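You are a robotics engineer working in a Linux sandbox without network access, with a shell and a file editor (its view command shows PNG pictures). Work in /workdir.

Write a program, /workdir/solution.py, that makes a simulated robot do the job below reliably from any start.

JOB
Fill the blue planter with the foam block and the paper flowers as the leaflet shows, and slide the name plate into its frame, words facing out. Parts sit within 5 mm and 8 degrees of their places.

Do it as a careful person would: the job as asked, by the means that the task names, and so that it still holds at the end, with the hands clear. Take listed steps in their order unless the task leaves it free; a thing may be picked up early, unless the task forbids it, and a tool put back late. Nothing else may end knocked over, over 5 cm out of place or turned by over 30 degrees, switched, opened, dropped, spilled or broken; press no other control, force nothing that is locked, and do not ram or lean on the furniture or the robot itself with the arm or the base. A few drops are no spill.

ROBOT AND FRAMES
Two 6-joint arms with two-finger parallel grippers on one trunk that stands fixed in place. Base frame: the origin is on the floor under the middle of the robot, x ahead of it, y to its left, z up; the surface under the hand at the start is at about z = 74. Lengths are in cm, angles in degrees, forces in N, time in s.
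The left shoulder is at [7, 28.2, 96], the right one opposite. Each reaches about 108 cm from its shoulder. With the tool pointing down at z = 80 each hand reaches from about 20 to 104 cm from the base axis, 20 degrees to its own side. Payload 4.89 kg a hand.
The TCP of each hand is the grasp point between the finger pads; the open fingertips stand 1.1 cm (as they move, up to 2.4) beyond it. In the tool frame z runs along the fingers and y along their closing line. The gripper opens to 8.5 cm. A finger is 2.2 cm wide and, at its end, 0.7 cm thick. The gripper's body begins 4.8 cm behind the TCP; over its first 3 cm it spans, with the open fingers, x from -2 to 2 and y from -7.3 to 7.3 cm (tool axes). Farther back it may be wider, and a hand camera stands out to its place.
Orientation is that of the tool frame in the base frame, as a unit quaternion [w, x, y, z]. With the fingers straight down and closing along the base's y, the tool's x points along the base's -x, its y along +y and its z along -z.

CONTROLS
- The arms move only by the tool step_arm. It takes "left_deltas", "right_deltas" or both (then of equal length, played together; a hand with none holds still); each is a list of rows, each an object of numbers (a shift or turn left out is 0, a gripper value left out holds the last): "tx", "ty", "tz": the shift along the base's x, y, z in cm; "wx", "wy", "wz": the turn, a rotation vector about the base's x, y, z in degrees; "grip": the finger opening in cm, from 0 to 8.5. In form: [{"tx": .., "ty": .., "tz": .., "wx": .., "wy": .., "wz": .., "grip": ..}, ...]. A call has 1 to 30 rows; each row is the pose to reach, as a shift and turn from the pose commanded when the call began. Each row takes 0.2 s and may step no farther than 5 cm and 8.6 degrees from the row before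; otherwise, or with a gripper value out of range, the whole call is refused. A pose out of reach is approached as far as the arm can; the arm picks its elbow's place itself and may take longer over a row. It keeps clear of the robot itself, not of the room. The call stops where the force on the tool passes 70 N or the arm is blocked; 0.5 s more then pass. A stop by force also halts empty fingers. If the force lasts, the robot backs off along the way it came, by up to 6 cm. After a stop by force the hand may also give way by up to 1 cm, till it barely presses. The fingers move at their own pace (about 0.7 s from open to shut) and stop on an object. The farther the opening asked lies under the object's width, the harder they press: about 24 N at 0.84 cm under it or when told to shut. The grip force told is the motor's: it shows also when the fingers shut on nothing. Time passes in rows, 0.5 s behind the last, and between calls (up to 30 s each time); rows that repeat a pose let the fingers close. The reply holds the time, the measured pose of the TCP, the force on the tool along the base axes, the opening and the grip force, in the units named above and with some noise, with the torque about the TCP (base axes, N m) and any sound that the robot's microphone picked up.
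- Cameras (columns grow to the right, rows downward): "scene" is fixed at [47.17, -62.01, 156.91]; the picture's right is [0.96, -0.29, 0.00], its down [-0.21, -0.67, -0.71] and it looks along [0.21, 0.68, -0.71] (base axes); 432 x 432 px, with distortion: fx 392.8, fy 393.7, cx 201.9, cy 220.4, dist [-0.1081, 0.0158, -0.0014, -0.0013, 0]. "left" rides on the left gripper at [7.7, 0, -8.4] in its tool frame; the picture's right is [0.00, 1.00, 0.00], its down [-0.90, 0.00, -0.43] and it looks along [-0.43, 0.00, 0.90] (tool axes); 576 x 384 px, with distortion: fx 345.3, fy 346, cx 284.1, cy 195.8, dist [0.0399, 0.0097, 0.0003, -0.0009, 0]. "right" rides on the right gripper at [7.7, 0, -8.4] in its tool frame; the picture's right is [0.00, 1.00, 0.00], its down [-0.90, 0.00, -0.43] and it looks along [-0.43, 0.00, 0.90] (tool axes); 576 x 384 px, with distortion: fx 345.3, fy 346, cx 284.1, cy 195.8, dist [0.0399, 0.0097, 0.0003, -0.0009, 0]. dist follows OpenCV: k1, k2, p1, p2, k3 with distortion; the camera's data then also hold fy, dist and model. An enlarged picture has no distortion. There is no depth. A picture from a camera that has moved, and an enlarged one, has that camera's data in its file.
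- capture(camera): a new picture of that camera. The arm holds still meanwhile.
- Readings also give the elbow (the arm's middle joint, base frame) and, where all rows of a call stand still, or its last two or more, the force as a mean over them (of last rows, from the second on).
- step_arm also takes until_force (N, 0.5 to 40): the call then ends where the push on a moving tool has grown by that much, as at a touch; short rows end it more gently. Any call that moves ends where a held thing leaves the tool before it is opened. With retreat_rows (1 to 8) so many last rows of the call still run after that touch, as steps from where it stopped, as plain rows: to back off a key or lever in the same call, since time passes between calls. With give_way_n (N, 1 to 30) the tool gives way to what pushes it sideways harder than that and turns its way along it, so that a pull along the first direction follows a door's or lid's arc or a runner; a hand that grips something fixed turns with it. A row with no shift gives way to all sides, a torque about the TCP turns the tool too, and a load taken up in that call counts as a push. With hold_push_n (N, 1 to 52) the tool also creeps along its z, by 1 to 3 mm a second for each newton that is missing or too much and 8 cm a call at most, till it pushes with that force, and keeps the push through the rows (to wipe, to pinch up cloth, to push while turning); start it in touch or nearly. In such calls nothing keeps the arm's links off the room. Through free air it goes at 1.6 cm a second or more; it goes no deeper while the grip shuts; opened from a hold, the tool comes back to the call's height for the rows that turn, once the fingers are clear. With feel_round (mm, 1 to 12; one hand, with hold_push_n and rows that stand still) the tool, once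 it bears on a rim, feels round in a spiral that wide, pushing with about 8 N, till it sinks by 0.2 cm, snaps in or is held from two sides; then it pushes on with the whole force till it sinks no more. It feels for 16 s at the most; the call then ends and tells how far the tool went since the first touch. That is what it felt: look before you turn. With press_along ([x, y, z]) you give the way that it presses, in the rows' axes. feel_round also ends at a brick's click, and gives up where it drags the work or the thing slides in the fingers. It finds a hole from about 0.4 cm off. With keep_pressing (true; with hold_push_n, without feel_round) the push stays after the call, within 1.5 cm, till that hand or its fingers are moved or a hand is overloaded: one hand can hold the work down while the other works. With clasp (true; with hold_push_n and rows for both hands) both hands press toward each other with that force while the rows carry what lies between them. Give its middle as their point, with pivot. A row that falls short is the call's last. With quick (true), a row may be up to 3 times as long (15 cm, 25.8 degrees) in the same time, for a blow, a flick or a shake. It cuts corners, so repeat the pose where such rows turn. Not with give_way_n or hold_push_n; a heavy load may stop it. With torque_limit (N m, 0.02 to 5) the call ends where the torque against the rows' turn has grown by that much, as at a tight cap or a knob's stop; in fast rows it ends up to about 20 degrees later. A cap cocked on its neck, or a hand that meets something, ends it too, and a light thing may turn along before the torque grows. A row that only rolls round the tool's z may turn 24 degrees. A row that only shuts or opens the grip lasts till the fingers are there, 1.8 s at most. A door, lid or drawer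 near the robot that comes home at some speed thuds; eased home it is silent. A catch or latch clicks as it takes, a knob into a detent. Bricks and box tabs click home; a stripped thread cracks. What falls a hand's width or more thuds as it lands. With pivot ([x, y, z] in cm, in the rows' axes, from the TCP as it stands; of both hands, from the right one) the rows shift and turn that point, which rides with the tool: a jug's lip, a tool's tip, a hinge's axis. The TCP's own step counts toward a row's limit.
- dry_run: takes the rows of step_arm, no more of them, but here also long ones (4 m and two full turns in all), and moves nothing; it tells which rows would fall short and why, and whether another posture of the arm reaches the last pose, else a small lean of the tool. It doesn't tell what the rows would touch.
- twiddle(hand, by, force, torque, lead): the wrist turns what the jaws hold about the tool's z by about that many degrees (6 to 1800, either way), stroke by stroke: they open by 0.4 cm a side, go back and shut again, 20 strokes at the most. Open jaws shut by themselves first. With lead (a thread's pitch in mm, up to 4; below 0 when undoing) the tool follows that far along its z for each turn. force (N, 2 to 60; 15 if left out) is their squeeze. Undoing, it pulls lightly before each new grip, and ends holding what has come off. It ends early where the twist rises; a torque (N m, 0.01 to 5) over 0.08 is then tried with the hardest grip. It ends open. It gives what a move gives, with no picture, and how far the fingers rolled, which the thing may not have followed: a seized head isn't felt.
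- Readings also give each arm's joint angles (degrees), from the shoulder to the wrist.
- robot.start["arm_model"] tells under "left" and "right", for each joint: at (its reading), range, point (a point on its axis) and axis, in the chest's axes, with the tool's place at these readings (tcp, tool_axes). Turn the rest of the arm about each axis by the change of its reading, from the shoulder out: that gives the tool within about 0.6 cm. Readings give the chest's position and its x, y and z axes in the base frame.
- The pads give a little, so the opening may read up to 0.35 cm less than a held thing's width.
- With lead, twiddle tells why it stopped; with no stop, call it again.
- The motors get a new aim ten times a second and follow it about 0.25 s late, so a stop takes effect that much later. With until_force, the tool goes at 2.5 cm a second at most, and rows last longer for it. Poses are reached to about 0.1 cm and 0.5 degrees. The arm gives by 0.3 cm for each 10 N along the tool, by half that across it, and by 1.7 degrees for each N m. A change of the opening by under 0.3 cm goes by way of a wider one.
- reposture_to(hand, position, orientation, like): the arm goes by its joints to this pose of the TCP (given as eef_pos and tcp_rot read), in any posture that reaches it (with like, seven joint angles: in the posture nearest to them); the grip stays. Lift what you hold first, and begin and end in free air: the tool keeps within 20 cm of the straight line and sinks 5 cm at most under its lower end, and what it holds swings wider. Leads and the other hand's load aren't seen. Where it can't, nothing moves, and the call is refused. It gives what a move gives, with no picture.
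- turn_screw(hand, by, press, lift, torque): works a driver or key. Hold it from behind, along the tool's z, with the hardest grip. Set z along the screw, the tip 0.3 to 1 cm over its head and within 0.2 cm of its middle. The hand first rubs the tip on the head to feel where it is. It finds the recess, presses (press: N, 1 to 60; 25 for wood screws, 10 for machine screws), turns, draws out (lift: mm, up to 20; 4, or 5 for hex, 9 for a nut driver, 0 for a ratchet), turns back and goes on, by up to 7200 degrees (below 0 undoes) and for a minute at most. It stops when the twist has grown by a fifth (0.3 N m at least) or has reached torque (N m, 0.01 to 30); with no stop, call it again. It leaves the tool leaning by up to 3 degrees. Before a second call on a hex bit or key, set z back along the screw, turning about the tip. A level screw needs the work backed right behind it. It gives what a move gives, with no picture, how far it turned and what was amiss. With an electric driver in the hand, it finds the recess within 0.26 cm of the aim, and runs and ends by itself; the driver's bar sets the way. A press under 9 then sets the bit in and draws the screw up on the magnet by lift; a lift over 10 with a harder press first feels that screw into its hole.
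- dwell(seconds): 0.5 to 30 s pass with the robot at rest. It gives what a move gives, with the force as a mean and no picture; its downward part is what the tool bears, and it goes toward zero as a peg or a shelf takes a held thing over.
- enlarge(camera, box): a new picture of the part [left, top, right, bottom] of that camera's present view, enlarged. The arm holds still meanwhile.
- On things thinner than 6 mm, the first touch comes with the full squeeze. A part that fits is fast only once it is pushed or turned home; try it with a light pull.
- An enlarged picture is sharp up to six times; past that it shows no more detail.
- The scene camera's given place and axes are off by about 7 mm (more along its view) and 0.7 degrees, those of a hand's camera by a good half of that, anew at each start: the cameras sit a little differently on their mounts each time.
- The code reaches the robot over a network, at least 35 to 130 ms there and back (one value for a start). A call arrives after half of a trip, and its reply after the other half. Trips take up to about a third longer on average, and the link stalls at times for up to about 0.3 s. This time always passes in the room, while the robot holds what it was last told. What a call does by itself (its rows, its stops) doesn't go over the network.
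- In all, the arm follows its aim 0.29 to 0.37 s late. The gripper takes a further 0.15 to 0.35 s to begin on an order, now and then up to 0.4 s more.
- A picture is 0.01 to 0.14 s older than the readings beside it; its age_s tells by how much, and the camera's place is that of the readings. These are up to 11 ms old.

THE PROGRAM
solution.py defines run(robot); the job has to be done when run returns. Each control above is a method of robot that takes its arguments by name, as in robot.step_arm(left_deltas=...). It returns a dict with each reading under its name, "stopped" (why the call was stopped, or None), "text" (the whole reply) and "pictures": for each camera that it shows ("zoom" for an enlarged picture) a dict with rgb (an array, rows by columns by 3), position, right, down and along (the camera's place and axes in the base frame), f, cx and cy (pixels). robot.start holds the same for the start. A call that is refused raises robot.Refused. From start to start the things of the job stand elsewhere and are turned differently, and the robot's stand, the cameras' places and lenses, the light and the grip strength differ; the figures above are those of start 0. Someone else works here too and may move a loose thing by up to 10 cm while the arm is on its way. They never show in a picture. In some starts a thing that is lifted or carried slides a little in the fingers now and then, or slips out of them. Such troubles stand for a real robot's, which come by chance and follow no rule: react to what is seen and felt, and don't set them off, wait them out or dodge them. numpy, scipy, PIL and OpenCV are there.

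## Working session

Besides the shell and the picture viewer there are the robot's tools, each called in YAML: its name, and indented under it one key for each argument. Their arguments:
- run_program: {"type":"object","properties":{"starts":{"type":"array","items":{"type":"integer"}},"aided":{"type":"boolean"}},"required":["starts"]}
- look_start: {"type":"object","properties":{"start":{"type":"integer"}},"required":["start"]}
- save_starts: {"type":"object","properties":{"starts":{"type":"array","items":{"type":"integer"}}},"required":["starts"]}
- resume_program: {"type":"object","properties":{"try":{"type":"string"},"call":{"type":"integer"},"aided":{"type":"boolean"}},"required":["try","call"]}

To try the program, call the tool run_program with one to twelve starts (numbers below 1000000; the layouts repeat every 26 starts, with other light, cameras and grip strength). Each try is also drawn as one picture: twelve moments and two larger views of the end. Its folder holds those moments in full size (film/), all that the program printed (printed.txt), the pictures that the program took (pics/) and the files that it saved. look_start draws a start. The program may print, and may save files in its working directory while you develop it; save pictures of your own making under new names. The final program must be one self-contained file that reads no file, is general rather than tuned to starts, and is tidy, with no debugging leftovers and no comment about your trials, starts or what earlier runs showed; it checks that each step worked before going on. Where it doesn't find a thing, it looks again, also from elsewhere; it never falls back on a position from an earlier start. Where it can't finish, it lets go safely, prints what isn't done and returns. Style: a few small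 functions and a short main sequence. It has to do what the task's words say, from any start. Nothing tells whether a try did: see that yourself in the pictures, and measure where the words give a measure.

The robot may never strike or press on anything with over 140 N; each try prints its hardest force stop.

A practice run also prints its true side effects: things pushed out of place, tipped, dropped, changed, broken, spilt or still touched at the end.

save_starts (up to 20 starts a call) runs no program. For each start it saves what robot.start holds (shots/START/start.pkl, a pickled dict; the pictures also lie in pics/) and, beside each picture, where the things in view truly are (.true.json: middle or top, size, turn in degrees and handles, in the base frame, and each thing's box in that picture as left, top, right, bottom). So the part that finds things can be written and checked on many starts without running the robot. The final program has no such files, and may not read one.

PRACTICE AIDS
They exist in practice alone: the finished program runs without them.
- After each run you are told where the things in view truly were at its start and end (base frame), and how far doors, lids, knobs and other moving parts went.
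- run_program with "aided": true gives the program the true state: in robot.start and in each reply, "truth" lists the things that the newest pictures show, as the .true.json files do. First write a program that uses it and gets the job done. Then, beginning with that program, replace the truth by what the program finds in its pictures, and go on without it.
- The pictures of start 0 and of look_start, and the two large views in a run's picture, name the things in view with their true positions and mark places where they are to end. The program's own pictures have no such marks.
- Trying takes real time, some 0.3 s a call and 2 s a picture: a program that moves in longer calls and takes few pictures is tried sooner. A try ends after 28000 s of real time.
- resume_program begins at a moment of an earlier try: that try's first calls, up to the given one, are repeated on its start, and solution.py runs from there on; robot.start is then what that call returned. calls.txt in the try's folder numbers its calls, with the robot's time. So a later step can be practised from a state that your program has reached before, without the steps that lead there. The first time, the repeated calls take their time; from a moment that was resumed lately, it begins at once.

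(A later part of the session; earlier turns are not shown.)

```bash
cd /workdir; cat dev/src/55_* dev/src/60_* dev/src/70_*
```

```text
class Scene:
    """Where everything is, as a set of pictures shows it."""

    def __init__(self, pictures, table, earlier=None):
        votes = Votes(pictures, table)
        top = find_table(votes)
        leaflets = find_leaflets(votes, top)
        self.table = table
        ground = ndimage.binary_erosion(top, iterations=3)[..., None]
        self.ground, self.edge = (votes.place(np.argwhere(cells)) for cells in (ground, top[..., None] & ~ground))
        self.planter = Box("planter", PLANTER, find_planter(votes, pictures, earlier))
        self.foam = Box("foam", FOAM, self.planter.pose @ FOAM_HOME)
        self.block = Box("block", PLATE_BLOCK, find_box(votes, "wood", PLATE_BLOCK, PLATE_BLOCK[2]))
        self.plate = Box("plate", PLATE, self.block.pose @ PLATE_IN_BLOCK)
        self.planted, self.loose, self.clutter = {}, [], np.empty((0, 3))
        self.find_filling(votes, pictures)
        self.find_loose(votes, pictures, leaflets)
        heights = find_clutter(votes, top & (leaflets == 0), self.points())
        clutter = relief(votes, np.maximum(leaflets, heights))
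        self.clutter = clutter[length(self.block.outside(clutter)[:, :2]) > 1.2]

    def find_filling(self, votes, pictures):
        """Finds the foam block, in the planter or not, and the flowers that stand in it."""
        flowers = [Flower(species, colour, np.eye(4)) for species, colour, _ in PLAN]
        self.planted = {i: flower for i, flower in enumerate(flowers) if self.stands_in(flower, i, pictures)}
        if len(self.planted) < 2:
            guesses = [self.foam.pose, *(find_foam(votes, pictures, FOAM[2] + raised) for raised in (0, 2.3, 4.6))]
            self.foam.pose = best_fit(guesses, hole_marks, pictures, LOOSE, 20, "foam block")
        if not self.foam_is_home():
            self.planted = {}

    def find_loose(self, votes, pictures, leaflets):
        level = votes.STEP * np.arange(votes.SHAPE[2])
        room = (leaflets < 1)[..., None] & (level > 0)
        stems = thin_green(votes, self.foam.skin())
        for _, colour, _ in PLAN[:4]:
            self.admit(confirmed(guesses_from_heads(votes, stems, room, TULIP, colour), pictures))
        room &= level < 11
        stems = thin_green(votes, np.vstack([part.skin() for part in (self.foam, *self.flowers())]))
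        self.admit(confirmed([*guesses_from_heads(votes, stems, room, DAISY, "yellow"),
                              *guesses_from_stems(votes, stems, room)], pictures))

    def admit(self, flowers):
        for flower in flowers:
            stem = flower.point(np.linspace(0, flower.species.green, 8))
            apart = all(cKDTree(other.balls()[:, :3]).query(stem)[0].mean() > 1.5 for other in self.flowers())
            wanted = sum(colour == flower.colour for _, colour, _ in PLAN)
            resting = flower.skin()[:, 2].min() < self.table + 7
            if apart and resting and sum(other.colour == flower.colour for other in self.flowers()) < wanted:
                flower.settle(self.table)
                self.loose.append(flower)

    def flowers(self):
        return [*self.planted.values(), *self.loose]

    def points(self, without=()):
        parts = [self.planter, self.foam, self.block, self.plate, *self.flowers()]
        return np.vstack([self.clutter, *(part.skin() for part in parts if part not in without)])

    def home(self, index):
        """The pose of the flower that stands in this hole, with its x axis toward the front."""
        return self.foam.pose @ shift(HOLES[index] - HOLE_DEPTH * Z) @ spin(Z, -90)

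    def stands_in(self, flower, index, pictures):
        """Whether the pictures show the flower at the bottom of this hole."""
        flower.pose = self.home(index)
        return (measure(flower, pictures, IN_HOLE) and sits_at(flower.pose, self.home(index), 0.45)
                and (flower.species is TULIP or petal_colour(flower, pictures) == flower.colour))

    def foam_is_home(self):
        return sits_at(self.foam.pose, self.planter.pose @ FOAM_HOME)

    def plate_is_home(self):
        return sits_at(self.plate.pose, self.planter.pose @ PLATE_HOME)

    def faces_away(self):
        return axis(self.planter.pose, 1)[0] < 0.3 and not self.contents()

    def bouquet(self):
        """Points over the planter as it will be when it is full."""
        pose = self.planter.pose @ spin(Z, 180 * self.faces_away())
        flowers = [Flower(species, colour, pose @ FOAM_HOME @ shift(hole - HOLE_DEPTH * Z)) for species, colour, hole in PLAN]
        return np.vstack([part.skin() for part in (self.planter, Box("plate", PLATE, pose @ PLATE_HOME), *flowers)])

    def contents(self):
        """The parts that stand in the planter and move with it."""
        boxes = [box for box, home in ((self.foam, self.foam_is_home()), (self.plate, self.plate_is_home())) if home]
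        return [*boxes, *self.planted.values()]


def undone(scene):
    """The names of the parts that the scene, if there is one, does not show in their places."""
    steps = [("name plate", scene and scene.plate_is_home()), ("foam block", scene and scene.foam_is_home())]
    steps += [(f"{colour} {kind.name}", scene and i in scene.planted) for i, (kind, colour, _) in enumerate(PLAN)]
    return [name for name, done in steps if not done]
# ---------------------------------------------------------------- moving and looking

ROW_KEYS = ("tx", "ty", "tz", "wx", "wy", "wz")
WIDE_OPEN, HIGH = 8.5, 108.0


def parking(hand):
    return tool_pose(hand, [40, 48 * SIDE[hand], HIGH], -Z, 0)


def line(a, b, step):
    """Poses from a to b in a straight line."""
    way, twist = difference(a, b)
    t = np.linspace(0, 1, int(max(length(way) / step, length(twist) / min(8 * step, 5))) + 2)[1:, None]
    poses = turn(t * twist) @ a
    poses[:, :3, 3] = at(a) + t * way
    return poses


class Arms:
    """The robot's readings, its plain moves and its cameras."""

    def __init__(self, robot):
        self.robot, self.reading = robot, robot.start
        self.cameras = {hand: Camera() for hand in SIDE}
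        self.aim = {hand: self.pose(hand) for hand in SIDE}
        self.held = {}      # for a hand that holds a part: that part

    def pose(self, hand):
        pose = shift(self.reading[f"{hand}_eef_pos"])
        pose[:3, :3] = Rotation.from_quat(np.roll(self.reading[f"{hand}_tcp_rot"], -1)).as_matrix()
        return pose

    def gap(self, hand):
        return self.reading[f"{hand}_finger_gap"]

    def hold(self, hand):
        """The pose of the tool in the frame of the part that it holds."""
        return inverse(self.held[hand].pose) @ self.pose(hand)

    def load(self, hand):
        return moved(inverse(self.pose(hand)), self.held[hand].balls()) if hand in self.held else None

    def balls(self, hand, pose=None):
        pose = self.pose(hand) if pose is None else pose
        return np.column_stack(body_balls(hand, pose, self.gap(hand), self.load(hand))[:2])

    def step(self, hand, rows, **options):
        before = self.pose(hand)
        self.reading = self.robot.step_arm(**{f"{hand}_deltas": rows}, **options)
        if hand in self.held:
            self.held[hand].pose = self.pose(hand) @ inverse(before) @ self.held[hand].pose
            if "left the tool" in str(self.reading["stopped"]) or self.gap(hand) < 0.08:
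                self.aim[hand] = self.pose(hand)
                raise Trouble(f"the {self.held.pop(hand)} slipped out of the fingers")

    def follow(self, hand, poses, **options):
        """Runs through the poses, and tells whether the hand got to the end."""
        poses = np.concatenate([poses, poses[-1:]])
        for part in np.array_split(poses, (len(poses) - 1) // 30 + 1):
            rows = np.hstack(difference(self.aim[hand], part)).tolist()
            self.step(hand, [dict(zip(ROW_KEYS, row)) for row in rows], **options)
            miss, twist = difference(part[-1], self.pose(hand))
            if self.reading["stopped"] or length(miss) > 0.8 or length(twist) > 3:
                self.aim[hand] = self.pose(hand)
                return False
            self.aim[hand] = shift(0.25 * miss) @ part[-1]
        return True

    def slide(self, hand, goal, step=1.0, **options):
        return self.follow(hand, line(self.aim[hand], goal, step), **options)

    def grip(self, hand, opening):
        self.held.pop(hand, None)
        if abs(self.gap(hand) - opening) > 0.1:
            self.step(hand, [{"grip": float(opening)}] * 2)

    def picture(self, hand, points=None):
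        """A new picture of the hand's camera, enlarged round the points if there are any."""
        if points is None:
            data = self.robot.capture(camera=hand)["pictures"][hand]
            return Picture(data, self.cameras[hand], moved(self.pose(hand), gripper_balls(self.gap(hand))))
        lens = self.robot.start["pictures"][hand]
        local = carry(inverse(self.pose(hand) @ CAMERA @ self.cameras[hand].seat), points)
        depth = np.maximum(local[:, 2:], 3)
        pixels = lens["f"] * local[:, :2] / depth + [lens["cx"], lens["cy"]]
        whole = np.array(lens["rgb"].shape[1::-1])
        half = (np.ptp(pixels, axis=0) / 2 + 2.5 * lens["f"] / depth.min()) / whole
        half = np.clip(half.max(), 0.1, 0.5) * whole
        centre = np.clip((pixels.min(0) + pixels.max(0)) / 2, half, whole - half)
        box = np.r_[centre - half, centre + half].round().astype(int).tolist()
        return Picture(self.robot.enlarge(camera=hand, box=box)["pictures"]["zoom"], self.cameras[hand], [])


class Rig(Arms):
    """Arms that find their way through the scene."""

    scene = table = move = None

    def obstacles(self, without=()):
        return cKDTree(self.scene.points([*without, *self.held.values()]) if self.scene else np.zeros((1, 3)))

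    def room(self, hand, poses, gap, obstacles, other, load=None, slack=0):
        """How much room hand, arm and load have at each pose; less than none if out of reach.

        other holds balls over the other arm; with slack, the obstacles count as so much smaller.
        """
        centres, radii, able = body_balls(hand, poses, gap, load)
        centres, room = centres[able], np.full(able.shape, -9.0)
        spare = centres[..., 2] - radii - (self.scene.table if self.scene else TABLE_GUESS) + 0.3
        for i, radius in enumerate(1.1 * radii):
            near = obstacles.query(centres[:, i], distance_upper_bound=radius + 3)[0]
            spare[:, i] = np.minimum(spare[:, i], near - radius + slack)
        for ball in other:
            spare = np.minimum(spare, length(centres - ball[:3]) - radii - ball[3] - 1)
        room[able] = np.minimum(spare.min(-1), 3)
        return room

    def routes(self, hand, goal):
        """Ways to the goal, the plain ones first."""
        def raised(pose, height):
            for blend in (0, 0.3, 0.6, 1):
                place = at(pose) + blend * 0.3 * (at(parking(hand)) - at(pose))
                stop = tool_pose(hand, [*place[:2], max(place[2], height)],
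                                 axis(pose, 2) * (1 - blend) - Z * blend, wrist_roll(hand, pose))
                if arm_balls(hand, stop)[1]:
                    break
            return stop

        start = self.aim[hand]
        yield [start, goal]
        for height in (HIGH - 20, HIGH - 12, HIGH - 4, HIGH + 2):
            yield [start, raised(start, height), raised(goal, height), goal]
        random = np.random.default_rng(0)
        for _ in range(60):
            place = random.uniform([35, -30, HIGH - 15], [70, 50, HIGH + 8]) * [1, SIDE[hand], 1]
            middle = tool_pose(hand, place, -Z, wrist_roll(hand, (start, goal)[random.integers(2)]))
            ends = [raised(shift(random.uniform([-8, -5, 0], [2, 5, 0])) @ pose @ shift(-Z * random.uniform(0, 6)),
                           random.uniform(HIGH - 25, HIGH)) for pose in (start, goal)]
            yield [start, ends[0], middle, ends[1], goal]

    def travel(self, hand, goal, tries):
        """Takes the first of so many routes to the goal that leads through free air."""
        obstacles, other = self.obstacles(), self.balls(OTHER[hand])
        for stops in islice(self.routes(hand, goal), tries):
            poses = np.concatenate([[self.aim[hand]], sweep(hand, stops)])
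            room = self.room(hand, poses, self.gap(hand), obstacles, other, self.load(hand))
            enough = np.full(len(poses), 1.5)
            travelled = np.r_[0, np.cumsum(length(np.diff(at(poses), axis=0)))]
            for end, distance in ((room[0], travelled), (room[-1], travelled[-1] - travelled)):
                enough = np.minimum(enough, np.clip(end, -1, 0.6 * abs(end)) - 0.1 + np.maximum(distance - 3, 0) * 0.15)
            if np.all(room[1:] >= enough[1:]) and room[-1] > -0.3:
                if self.follow(hand, np.concatenate([poses[1:], [goal]])):
                    return
                if self.reading["stopped"]:
                    raise Trouble(f"the {hand} arm was held up")
                break
        raise NoWay(f"there is no free way for the {hand} arm")

    def go(self, hand, goal, alone=False):
        """Brings the hand to the goal; the other hand makes way if it has to and is empty."""
        other = OTHER[hand]
        if not (alone or other in self.held or self.is_parked(other)):
            with suppress(NoWay):
                return self.travel(hand, goal, 5)
            self.park(other, alone=True)
        self.travel(hand, goal, 65)

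    def is_parked(self, hand):
        return length(at(self.pose(hand)) - at(parking(hand))) < 2

    def park(self, hand, alone=False):
        if not self.is_parked(hand):
            self.go(hand, parking(hand), alone)

    def viewpoints(self, hand, targets, ways, distance, without, other):
        """Costs and poses for the hand to see the targets, as nearly as can be from one of the ways."""
        sides = heading(*grid(np.arange(0, 360, 10), np.arange(24, 90, 8)).reshape(-1, 2).T)
        cost = angle(sides[:, None], np.reshape(ways, (-1, 3))).min(1)
        sides, cost = sides[cost < 65], cost[cost < 65]
        eyes = (targets.min(0) + targets.max(0)) / 2 + distance * sides
        sight = targets + np.linspace(0.05, 0.9, 30)[:, None, None, None] * (eyes[:, None] - targets)
        hidden = self.obstacles(without).query(sight, distance_upper_bound=0.6)[0] < 0.6
        if OTHER[hand] in self.held:
            for *centre, radius in zip(*body_balls(OTHER[hand], self.pose(OTHER[hand]), self.gap(OTHER[hand]))[:2]):
                hidden |= length(sight - centre[0]) < radius
        cost += 120 * hidden.any(0).mean(-1)
        poses = frame(eyes, -sides, X)[:, None] @ spin(Z, np.arange(0, 360, 30)) @ inverse(CAMERA)
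        local = carry(inverse(poses @ CAMERA), targets)
        beyond = (abs(local[..., :2] / local[..., 2:] + [0, 0.08]) > [0.72, 0.42]).any(-1).mean(-1)
        cost = (cost[:, None] + 100 * beyond + 0.1 * angle(axis(poses, 2), -Z)
                + 0.04 * abs(wrist_roll(hand, poses) - wrist_roll(hand, self.aim[hand]))
                + 0.1 * length(at(poses) - at(self.aim[hand])))
        free = self.room(hand, poses, WIDE_OPEN, self.obstacles(), other) >= 2
        return zip(cost[free], poses[free])

    def face(self, targets, ways, distance=26, without=(), hands=SIDE, clear_of=None):
        """Brings the empty hand that sees the targets best to its viewpoint, and names it.

        clear_of is a pose that the other hand is about to take.
        """
        views = []
        for hand in (hand for hand in hands if hand not in self.held):
            other = OTHER[hand]
            stops = [self.pose(other) if other in self.held else parking(other)]
            balls = np.vstack([self.balls(other, pose) for pose in stops + [clear_of] * (clear_of is not None)])
            views += [(cost, hand, pose) for cost, pose in self.viewpoints(hand, targets, ways, distance, without, balls)]
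        views.sort(key=lambda view: view[0])
        for _, hand, pose in (views[rank] for rank in (0, 3, 10, 25, 50, 100) if rank < len(views)):
            with suppress(NoWay):
                self.go(hand, pose)
                self.grip(hand, WIDE_OPEN)
                return hand
        raise Trouble("there is no place to look from")

    def look(self, targets, ways, distance=26, without=()):
        return self.picture(self.face(targets, ways, distance, without), targets)
# ---------------------------------------------------------------- the survey

TABLE_GUESS = 74.0
# Where a hand looks from: x, y to its own side, the camera's side, and the tool's lean along x and y.
LOOKOUTS = [(50, 34, 180, 0, 0), (47, 8, 180, 0.05, 0), (50, 2, 90, 0, 0), (68, -4, 90, 0, -0.35),
            (72, 14, 270, 0, 0), (90, 22, 90, 0.45, 0), (78, 40, 90, 0, -0.1)]
PRINT = WORDS_AT + [3 * X, -3 * X, 1.5 * Z]


def overview(rig, hand, offset):
    side, pictures = SIDE[hand], []
    rig.park(OTHER[hand])
    rig.grip(hand, WIDE_OPEN)
    for x, y, camera, lean_x, lean_y in LOOKOUTS:
        rig.go(hand, frame(offset + [x, side * y - 4, HIGH], np.array([lean_x, side * lean_y, -1]),
                           heading(side * camera)))
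        pictures.append(rig.picture(hand))
    if rig.cameras[hand].gains is None:
        rig.cameras[hand].balance(pictures)
    return pictures


def first_survey(rig, pictures):
    """Calibrates the cameras on the foam's holes, from afar and then from close by."""
    cameras = list(rig.cameras.values())
    for camera in cameras:
        camera.seat = np.eye(4)
    foam = find_foam(Votes(pictures, TABLE_GUESS), pictures, FOAM[2])
    foam = calibrate(cameras, pictures, foam)[0]
    rig.scene = Scene(pictures, at(foam)[2] - FOAM[2])
    for hand in ("right", "left"):
        for way, distance in ((heading(-120, 45), 28), (Z, 21), (heading(120, 45), 28)):
            pictures.append(rig.picture(rig.face(carry(foam, HOLES), way, distance, hands=[hand])))
    foam, counts, error = calibrate(cameras, pictures, foam)
    note("calibrated", counts, round(error, 3), at(foam))
    if min(counts) < 30 or error > 0.03:
        raise Trouble("the cameras do not agree")
    rig.table = at(foam)[2] - FOAM[2]


def see_plate(rig, pose):
    """Looks for the plate's print round this pose, and tells whether it is there."""
    plate = rig.scene.plate
    guess = Box(plate.name, PLATE, pose)
    ways = heading(azimuth(-axis(pose, 1)) + np.array([-30, 30]), 40)
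    pictures = [rig.look(carry(pose, PRINT), way, without=[plate]) for way in ways]
    found = measure(guess, pictures, UPRIGHT)
    if found:
        plate.pose = guess.pose
    return found


def front_views(rig):
    """Two pictures of all that is to stand in the foam."""
    home = rig.scene.planter.pose @ FOAM_HOME
    targets = carry(home, grid([-9, 9], [0], [1, 13]).reshape(-1, 3))
    ways = heading(azimuth(-axis(home, 1)) + np.array([-30, 30]), 38)
    return [rig.look(targets, way, 34, rig.scene.flowers()) for way in ways]


def survey(rig, number):
    """Looks over the whole table, each time from somewhat different places."""
    offset = 2.5 * heading(140 * number) * (number > 0)
    pictures = [picture for hand in SIDE for picture in overview(rig, hand, offset)]
    if rig.table is None:
        first_survey(rig, pictures)
    fitted = rig.scene.plate_is_home()
    if rig.scene.foam_is_home():
        pictures += front_views(rig)
    scene = rig.scene = Scene(pictures, rig.table, rig.scene)
    note("scene", round(scene.table, 2), "planter", at(scene.planter.pose), round(azimuth(axis(scene.planter.pose, 0)), 1), "foam", at(scene.foam.pose), list(scene.planted))
    note("loose", *[f"{f} {f.point(9 if f.species is TULIP else 3.65).round(1)}" for f in scene.loose])
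    if fitted:
        see_plate(rig, scene.planter.pose @ PLATE_HOME)
```

```bash
cd /workdir; cat dev/src/80_* dev/src/90_*
```

```text
# ---------------------------------------------------------------- picking up and putting down

APPROACH, LEAST_ROOM = 8.0, 0.42


@dataclass
class Grasps:
    """Ways to take a part at one place."""
    poses: np.ndarray       # of the tool, in the part's frame
    costs: np.ndarray
    widths: tuple           # the least and the most that the fingers may find there
    opening: float


@dataclass
class Move:
    """How a part is to be taken and where it is to be let go."""
    cost: float
    hand: str
    part: object
    start: np.ndarray       # the part's pose, or one that looks the same
    goal: np.ndarray
    grasp: np.ndarray
    widths: tuple
    opening: float


def hand_costs(rig, hand, poses, opening, obstacles, slack=0):
    """How awkward it is for the hand to come straight in to each of the poses."""
    other = rig.balls(OTHER[hand], parking(OTHER[hand]))
    room = np.where(arm_balls(hand, shift(APPROACH * Z) @ poses)[1], 3.0, -9.0)
    for back in (0, 1.5, 3.5, APPROACH):
        fit_so_far = room >= LEAST_ROOM
        more = rig.room(hand, poses[fit_so_far] @ shift(-back * Z), opening, obstacles, other, slack=slack)
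        room[fit_so_far] = np.minimum(room[fit_so_far], more)
    across = np.maximum(-SIDE[hand] * at(poses)[..., 1], 0)
    cost = 1.5 * np.maximum(1.5 - room, 0) + 0.04 * across + 0.002 * abs(wrist_roll(hand, poses))
    return np.where(room >= LEAST_ROOM, cost, np.inf)


def plan_move(rig, part, starts, grasps, goals, start_costs=0, goal_costs=0, slack=0):
    """The best move of the part to one of the goals, or None. The goals may differ from grasp to grasp."""
    obstacles, moves = rig.obstacles([part]), []
    goals = np.broadcast_to(goals, (len(goals), *grasps.poses.shape))
    for hand in SIDE:
        begin = hand_costs(rig, hand, starts[:, None] @ grasps.poses, grasps.opening, obstacles, slack)
        usable = np.isfinite(begin.min(0))
        if usable.any():
            poses, ends = grasps.poses[usable], goals[:, usable]
            begin = begin[:, usable] + np.reshape(start_costs, (-1, 1))
            end = hand_costs(rig, hand, ends @ poses, grasps.opening, obstacles) + np.reshape(goal_costs, (-1, 1))
            total = begin.min(0) + end.min(0) + grasps.costs[usable]
            best = total.argmin()
            moves.append(Move(total[best], hand, part, starts[begin[:, best].argmin()],
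                              ends[end[:, best].argmin(), best], poses[best], grasps.widths, grasps.opening))
    return min((move for move in moves if move.cost < np.inf), key=lambda move: move.cost, default=None)


def plan_box(rig, box, goal, depth):
    """The move of a box that is gripped from above, so deep and as near its middle as can be."""
    width, offsets = box.size[1], np.repeat([0, -0.15, 0.15, -0.3, 0.3], 2) * box.size[0]
    poses = frame(np.outer(offsets, X) + Z * (finger_reach(width) - depth), -Z, X) @ spin(Z, [0, 180] * 5)
    for spare in (1.7, 0.9):
        grasps = Grasps(poses, 0.5 * abs(offsets), (width, width), min(width + spare, WIDE_OPEN))
        if move := plan_move(rig, box, box.pose[None], grasps, goal[None, None]):
            return move
    raise Trouble(f"the {box} cannot be reached")


def flower_grasps(flower, handle, spare):
    """The grasps at this handle, with the fingers so much wider open than need be."""
    places, radii = np.array(flower.species.girth)[:, 1:]
    own, opening = moved(inverse(flower.pose), flower.balls()), handle.widths[1] + spare
    poses, costs = [], []
    for slant, depth, roll in product(handle.slants, handle.depths, handle.rolls):
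        cos, sin = np.cos(np.radians(slant)), np.sin(np.radians(slant))
        place = handle.place or np.min(places - (1.35 + radii * abs(cos)) / sin)
        way = -(cos * Z + sin * X)
        pose = frame(place * Z + (depth - finger_reach(opening)) * way, way, -Z) @ spin(Z, roll)
        body = moved(pose, gripper_balls(opening)[-7:])[:, None]
        clear = np.min(length(own[:, :3] - body[..., :3]) - own[:, 3] - body[..., 3]) > 0
        if clear and (handle.place or depth + 0.6 * abs(cos) > 0.22):
            poses.append(pose)
            costs.append(-4 * depth - 0.5 * place)
    return Grasps(np.array(poses), np.array(costs), handle.widths, opening)


def spun(flower):
    """Poses that look the same as the flower's, and how far their x axes are turned from the top."""
    sides = np.arange(-180, 180, 10)
    return frame(at(flower.pose), axis(flower.pose, 2), Z + 0.01 * X) @ spin(Z, sides), abs(sides)


def plan_flower(rig, flower, grasps, goals, goal_costs, slack=0):
    starts, sides = spun(flower)
    return plan_move(rig, flower, starts, grasps, goals, 0.02 * sides, goal_costs, slack)


def pick_up(rig, move, free=None):
    """Takes the part; with free, its pose is first corrected in these ways by a look from close by."""
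    hand, part = move.hand, move.part
    note("pick", part, hand, round(move.cost, 2), "tool z", axis(move.start @ move.grasp, 2), "grasp", at(move.grasp), axis(move.grasp, 2))
    part.pose = move.start
    rig.park(OTHER[hand])
    rig.grip(hand, move.opening)
    rig.go(hand, part.pose @ move.grasp @ shift(-APPROACH * Z))
    if free is not None:
        seen = measure(part, [rig.picture(hand, part.balls()[:, :3])], free)
        if not (seen and sits_at(part.pose, move.start, 1.5, 8)):
            raise Trouble(f"the {part} is not seen where it was")
    grasp = part.pose @ move.grasp
    rig.slide(hand, grasp @ shift(-APPROACH * Z))
    rig.slide(hand, grasp @ shift(-Z), 0.5, until_force=4)
    if not rig.slide(hand, grasp, 0.2, until_force=4):
        rig.slide(hand, shift(0.2 * Z) @ rig.aim[hand])
    if length(at(grasp) - at(rig.pose(hand))) < 0.5:
        rig.grip(hand, 0)
        note("gap", rig.gap(hand), at(rig.pose(hand)) - at(grasp))
        if max(move.widths[0] - 0.5, 0.1) < rig.gap(hand) < move.widths[1] + 0.4:
            rig.held[hand], rig.move = part, move
            part.pose = rig.pose(hand) @ inverse(move.grasp)
            rig.slide(hand, shift(APPROACH * Z) @ rig.aim[hand], 0.6)
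            return
    let_go(rig, hand, move.opening)
    raise Trouble(f"the fingers did not get the {part}")


def let_go(rig, hand, opening):
    rig.grip(hand, opening)
    rig.slide(hand, rig.aim[hand] @ shift(-APPROACH * Z), 0.6)


def bring(rig, hand, pose):
    """Carries the held part to this pose."""
    rig.go(hand, pose @ rig.hold(hand))


def set_down(rig, move):
    """Lowers the held part to the move's goal, or until it stands on something, and lets go."""
    bring(rig, move.hand, shift(APPROACH * Z) @ move.goal)
    goal = move.goal @ rig.hold(move.hand)
    if rig.slide(move.hand, shift(Z) @ goal, 0.5, until_force=4):
        rig.slide(move.hand, goal, 0.2, until_force=4)
    let_go(rig, move.hand, move.opening)


def ease_through(rig, hand, stops, force, near_enough):
    """Leads the held part slowly through these poses; backs out and tells so if it meets a force."""
    hold, start = rig.hold(hand), rig.aim[hand]
    stops = [start, *(stops @ hold)]
    poses = np.concatenate([[*line(a, b, 0.3), b] for a, b in zip(stops[:-1], stops[1:])])
    done = rig.follow(hand, poses, until_force=force)
    note("ease", done, len(poses), at(rig.pose(hand)) - at(stops[-1]), rig.reading[f"{hand}_wrist_force"])
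    if done or length(at(rig.pose(hand)) - at(stops[-1])) < near_enough:
        return True
    rig.slide(hand, shift(Z * (at(start) - at(rig.aim[hand]))[2]) @ rig.aim[hand], 0.4)
    return False
# ---------------------------------------------------------------- the steps of the job

@dataclass(frozen=True)
class Fitting:
    """How a box goes into the planter; everything is in the planter's frame."""
    home: np.ndarray
    waiting: tuple      # the shift from home at which the other hand looks at it
    marks: np.ndarray   # points of the box that this hand should see
    view: tuple         # from how far to the side and how high, in degrees
    way_in: list        # for the leading bottom corner: shift along x and y, height over the rim, tilts

    def stops(self, box):
        corner, steps = box.size * [0.5, 0.5, -1], np.array(self.way_in, float)
        places = steps[:, :3] + (at(self.home) + corner) * [1, 1, 0]
        return shift(places) @ turn(np.c_[steps[:, 3:], np.zeros(len(steps))]) @ shift(-corner)


# On its way in, each box dips one corner first and then feels for two walls in turn.
PLATE_FITTING = Fitting(
    PLATE_HOME, (0, -3, 7), grid([-3.5, 3.5], [-0.15], [-4.4, -2.3]).reshape(-1, 3), (25, 28),
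    [(-0.45, -0.3, 0.7, 0, 0), (-0.45, -0.3, -0.3, 0, 0), (-0.45, 0.15, -0.3, 0, 0), (-0.45, 0.13, -0.9, 0, 4.3),
     (0.27, 0.13, -0.9, 0, 4.3), (0.23, 0.12, -1.0, 0, 0), (0.23, 0.1, -2.6, 0, 0)])
FOAM_FITTING = Fitting(
    FOAM_HOME, (0, -8, 9), HOLES, (50, 45),
    [(-0.45, -0.4, 0.7, -8, 2.2), (-0.45, -0.4, -0.4, -8, 2.2), (0.32, -0.4, -0.4, -8, 2.2), (0.25, -0.4, -0.4, -8, 0),
     (0.25, 0.25, -0.4, -8, 0), (0.24, 0.17, -0.5, 0, 0), (0.24, 0.17, -2.1, 0, 0)])
RIM = grid([-11, 11], [-3.2, 3.2], [0]).reshape(-1, 3)
ROUNDS, SPARE_MOVES = 12, 5


def follow_planter(rig, guide, pictures):
    """Measures the planter again by a guide: its own rim, or the holes of the foam in it.

    Tells whether the pictures showed it about where it was; if not, it is searched for.
    """
    scene, seen = rig.scene, replace(guide)
    found = (measure(seen, pictures, UPRIGHT if guide is scene.foam else ON_TABLE)
             and sits_at(seen.pose, guide.pose, 1.0, 4))
    motion = seen.pose @ inverse(guide.pose)
    if not found:
        pictures = overview(rig, next(hand for hand in SIDE if hand not in rig.held), 0 * Z)
        motion = find_planter(Votes(pictures, rig.table), pictures, scene) @ inverse(scene.planter.pose)
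    for part in [scene.planter, *scene.contents()]:
        if part not in rig.held.values():
            part.pose = motion @ part.pose
    return found


def free_places(rig, flower):
    """Poses in which the flower could lie and be taken for planting, and their costs."""
    scene = rig.scene
    obstacles = cKDTree(np.vstack([scene.points([flower]), scene.bouquet(), scene.edge]))
    rest = frame(np.zeros(3), heading(np.arange(0, 360, 20), flower.species.slope), Z)
    poses = (shift(scene.ground[::37] + 0.5 * Z)[:, None] @ rest).reshape(-1, 4, 4)
    balls = moved(inverse(flower.pose), flower.balls())[::2]
    centres = carry(poses, balls[:, :3])
    room = np.minimum(obstacles.query(centres, distance_upper_bound=6)[0] - balls[:, 3], 4).min(1)
    costs = 0.05 * length(at(poses) - at(scene.planter.pose) + 12 * X) - room
    costs[room < 0.8] = np.inf
    best = np.argsort(costs)[:600]
    grasp = flower_grasps(flower, replace(FOR_PLANTING, slants=[59], depths=[0.15]), 1.4).poses[0]
    costs = costs[best] + np.min([hand_costs(rig, hand, poses[best] @ grasp, 2, obstacles) for hand in SIDE], 0)
    order = np.argsort(costs)[:120:3]
    return poses[best[order]], costs[order]


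def lay_aside(rig, flowers):
    """Lays one of the flowers, or else one close to them, on a free part of the table, if it can."""
    crowd = cKDTree(np.vstack([flower.skin() for flower in flowers]))
    near = [f for f in rig.scene.loose if f not in flowers and crowd.query(f.skin())[0].min() < 2.5]
    for slack, flower in product((0, 0.7), sorted(flowers + near, key=lambda f: is_covered(rig.scene, f))):
        goals, costs = free_places(rig, flower)
        for spare, handle in product((1.4, 0.7), flower.species.handles):
            if move := plan_flower(rig, flower, flower_grasps(flower, handle, spare), goals[:, None], costs, slack):
                pick_up(rig, move, SIDEWAYS if handle is STEM else UNTURNED)
                set_down(rig, move)
                return True
    return False


def is_covered(scene, flower):
    """Whether another flower lies on this one."""
    own = flower.balls()
    for other in (other.balls() for other in scene.loose if other is not flower):
        offsets = other[:, None, :3] - own[:, :3]
        touching = length(offsets) < other[:, None, 3] + own[:, 3] + 0.3
        if touching.any() and unit(offsets[touching].sum(0))[2] > 0.4:
            return True
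    return False


def lies_on_a_box(rig, flower):
    scene = rig.scene
    margins = ((scene.planter, 0.8 if scene.faces_away() else -0.3), (scene.foam, -0.3))
    outlines = [Box(box.name, box.size + 2 * margin * (X + Y), box.pose) for box, margin in margins]
    return any(length(outline.outside(flower.skin())[:, :2]).min() == 0 for outline in outlines)


def will_be_hemmed_in(rig, flower):
    """Whether the flower's stem will be out of reach once the planter is full."""
    obstacles = cKDTree(np.vstack([rig.scene.clutter, rig.scene.bouquet()]))
    grasps = flower_grasps(flower, STEM, 0.7)
    poses = spun(flower)[0][:, None] @ grasps.poses
    return all(hand_costs(rig, hand, poses, grasps.opening, obstacles).min() == np.inf for hand in SIDE)


def clear_away(rig, test):
    """Lays aside the flowers that the test holds for, and tells whether none of them is left."""
    for _ in PLAN:
        flowers = [flower for flower in rig.scene.loose if test(rig, flower)]
        if not (flowers and lay_aside(rig, flowers)):
            break
    return not flowers


def turn_planter(rig):
    """Turns the planter round, so that its front can be reached."""
    planter = rig.scene.planter
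    move = plan_box(rig, planter, planter.pose @ spin(Z, 180), 2.2)
    pick_up(rig, move, ON_TABLE)
    set_down(rig, move)


def fit_box(rig, box, fitting):
    """Puts the plate or the foam into the planter. The other hand watches how it is held."""
    planter, stops = rig.scene.planter, fitting.stops(box)
    move = plan_box(rig, box, planter.pose @ stops[-1], 1.3)
    pick_up(rig, move, ON_TABLE if box is rig.scene.foam else None)
    hand = move.hand
    for side, height in fitting.view + np.array([(0, 0), (15, 10), (-15, 0), (30, 0), (0, 20)]):
        bring(rig, hand, planter.pose @ shift(fitting.waiting) @ fitting.home)
        marks, rim = carry(box.pose, fitting.marks), carry(planter.pose, RIM)
        ways = heading(azimuth(-axis(planter.pose, 1)) + np.array([-side, side]), height)
        watcher = rig.face(np.vstack([marks, rim[::2]]), ways, 30, [planter], clear_of=planter.pose @ stops[-1] @ rig.hold(hand))
        from_above = rig.picture(hand)
        if not (follow_planter(rig, planter, [rig.picture(watcher, rim), from_above])
                and measure(box, [rig.picture(watcher, marks), from_above], BETWEEN_PADS)):
            continue
        rig.slide(hand, planter.pose @ shift(2 * Z) @ stops[0] @ rig.hold(hand))
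        rig.slide(hand, planter.pose @ stops[0] @ rig.hold(hand), 0.5)
        if ease_through(rig, hand, planter.pose @ stops[1:], 6, 0.8):
            break
    else:
        raise Trouble(f"the {box} does not go in")
    let_go(rig, hand, move.opening)
    box.pose = planter.pose @ fitting.home
    pictures = [rig.picture(watcher, carry(planter.pose, RIM)), rig.picture(hand)]
    follow_planter(rig, planter, pictures)
    pictures.append(rig.look(carry(box.pose, fitting.marks), ways, without=[box]))
    seen = measure(box, pictures, LOOSE if box is rig.scene.foam else BETWEEN_PADS)
    if not (seen and sits_at(box.pose, planter.pose @ fitting.home)):
        raise Trouble(f"the {box} is not seen to sit in its place")


def fit_plate(rig):
    scene = rig.scene
    near_side = either_way(scene.plate.pose, lambda pose: axis(pose, 1)[0])
    if not any(see_plate(rig, pose) for pose in (near_side, near_side @ spin(Z, 180), scene.planter.pose @ PLATE_HOME)):
        raise Trouble("the name plate is not to be seen")
    if not scene.plate_is_home():
        fit_box(rig, scene.plate, PLATE_FITTING)


def plan_planting(rig, flower, index):
    sides = np.arange(-120, 121, 10)
    for spare in (1.4, 0.7):
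        grasps = flower_grasps(flower, FOR_PLANTING, spare)
        lowest = carry(grasps.poses, gripper_balls(grasps.opening)[:13, :3])[..., 2].min(1)
        lifts = np.maximum(HOLE_DEPTH + 0.5 - lowest, 0.3)
        goals = rig.scene.home(index) @ spin(Z, sides)[:, None] @ shift(np.outer(lifts, Z))
        if move := plan_flower(rig, flower, grasps, goals, 0.03 * abs(sides)):
            return move


def plant(rig, move, index):
    """Sticks the flower into its hole. The other hand watches the stem from the side."""
    scene, hand, flower = rig.scene, move.hand, move.part
    end = inverse(scene.home(index)) @ move.goal
    above = shift(Z * (HOLE_DEPTH + 0.6 - at(end)[2])) @ end
    pick_up(rig, move, SIDEWAYS)
    for side, height in ((90, 32), (60, 40), (75, 24), (50, 30), (90, 45)):
        rig.go(hand, shift(Z) @ scene.home(index) @ end @ move.grasp @ shift(-APPROACH * Z))
        hole = at(scene.home(index)) + HOLE_DEPTH * Z
        targets = np.vstack([hole, flower.point(np.array([0, 1.5, flower.species.head[0]]))])
        ways = heading(azimuth(axis(flower.pose, 0)) + np.array([-side, side]), height)
        watcher = rig.face(targets, ways, 28, [scene.foam], clear_of=scene.home(index) @ end @ rig.hold(hand))
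        pictures = [rig.picture(watcher, targets), rig.picture(hand, targets[:2])]
        if not (follow_planter(rig, scene.foam, [*pictures, rig.picture(watcher)]) and measure(flower, pictures, ANY_WAY)):
            continue
        rig.slide(hand, scene.home(index) @ shift(Z) @ above @ rig.hold(hand), 0.7)
        rig.slide(hand, scene.home(index) @ above @ rig.hold(hand), 0.4)
        if ease_through(rig, hand, scene.home(index) @ end[None], 3, 0.25):
            break
    else:
        raise Trouble(f"the {flower} does not go in")
    let_go(rig, hand, move.opening)
    flower.pose = scene.home(index)
    if not scene.stands_in(flower, index, front_views(rig)):
        raise Trouble(f"the {flower} does not stand in its hole")
    scene.loose.remove(flower)
    scene.planted[index] = flower


def plant_all(rig, species):
    scene, spare_moves = rig.scene, SPARE_MOVES
    while holes := [i for i, (kind, _, _) in enumerate(PLAN) if kind is species and i not in scene.planted]:
        pairs = [(flower, i) for i in holes for flower in scene.loose if flower.colour == PLAN[i][1]]
        pairs = [pair for pair in pairs if not is_covered(scene, pair[0])] or pairs
        if not pairs:
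            raise Trouble(f"a {PLAN[holes[0]][1]} {species.name} is not to be seen")
        for flower, index in pairs:
            if move := plan_planting(rig, flower, index):
                plant(rig, move, index)
                break
        else:
            spare_moves -= 1
            if spare_moves < 0 or not lay_aside(rig, [flower for flower, _ in pairs]):
                raise Trouble(f"the {flower} cannot be reached")


def work(rig):
    """Does the steps that are still open, in the leaflet's order."""
    scene = rig.scene
    if not (clear_away(rig, lies_on_a_box) or scene.foam_is_home()):
        raise Trouble("a flower that lies in the way cannot be reached")
    if scene.faces_away():
        turn_planter(rig)
    clear_away(rig, will_be_hemmed_in)
    if not scene.plate_is_home():
        fit_plate(rig)
    if not scene.foam_is_home():
        fit_box(rig, scene.foam, FOAM_FITTING)
        clear_away(rig, will_be_hemmed_in)
    plant_all(rig, TULIP)
    plant_all(rig, DAISY)


def withdraw(rig):
    """Puts back what a hand still holds, and takes both hands out of the way."""
    with suppress(Trouble):
        if rig.held:
            set_down(rig, replace(rig.move, goal=rig.move.start))
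    for hand in list(rig.held):
        with suppress(Trouble):
            rig.slide(hand, shift(-30 * Z) @ rig.aim[hand], 0.5, until_force=4)
        let_go(rig, hand, rig.move.opening)
    for hand in 3 * list(SIDE):
        try:
            rig.park(hand, alone=True)
        except Trouble:
            rig.slide(hand, shift(3 * Z) @ rig.aim[hand], 0.5, until_force=8)


def run(robot):
    rig = Rig(robot)
    for hand in SIDE:
        rig.slide(hand, frame([*at(rig.pose(hand))[:2], HIGH], -Z, -X))
    for number in range(ROUNDS):
        try:
            withdraw(rig)
            expected = undone(rig.scene)
            survey(rig, number)
            note("undone", undone(rig.scene))
            if not undone(rig.scene):
                break
            if len(undone(rig.scene)) > len(expected):
                raise Trouble("a step that was done seems to be undone")
            work(rig)
        except (Trouble, robot.Refused) as trouble:
            note("TROUBLE", trouble)
            print(f"Looking again, because {trouble}.")
    withdraw(rig)
    print(f"Not done: {', '.join(undone(rig.scene))}." if undone(rig.scene) else "The planter is filled.")
```

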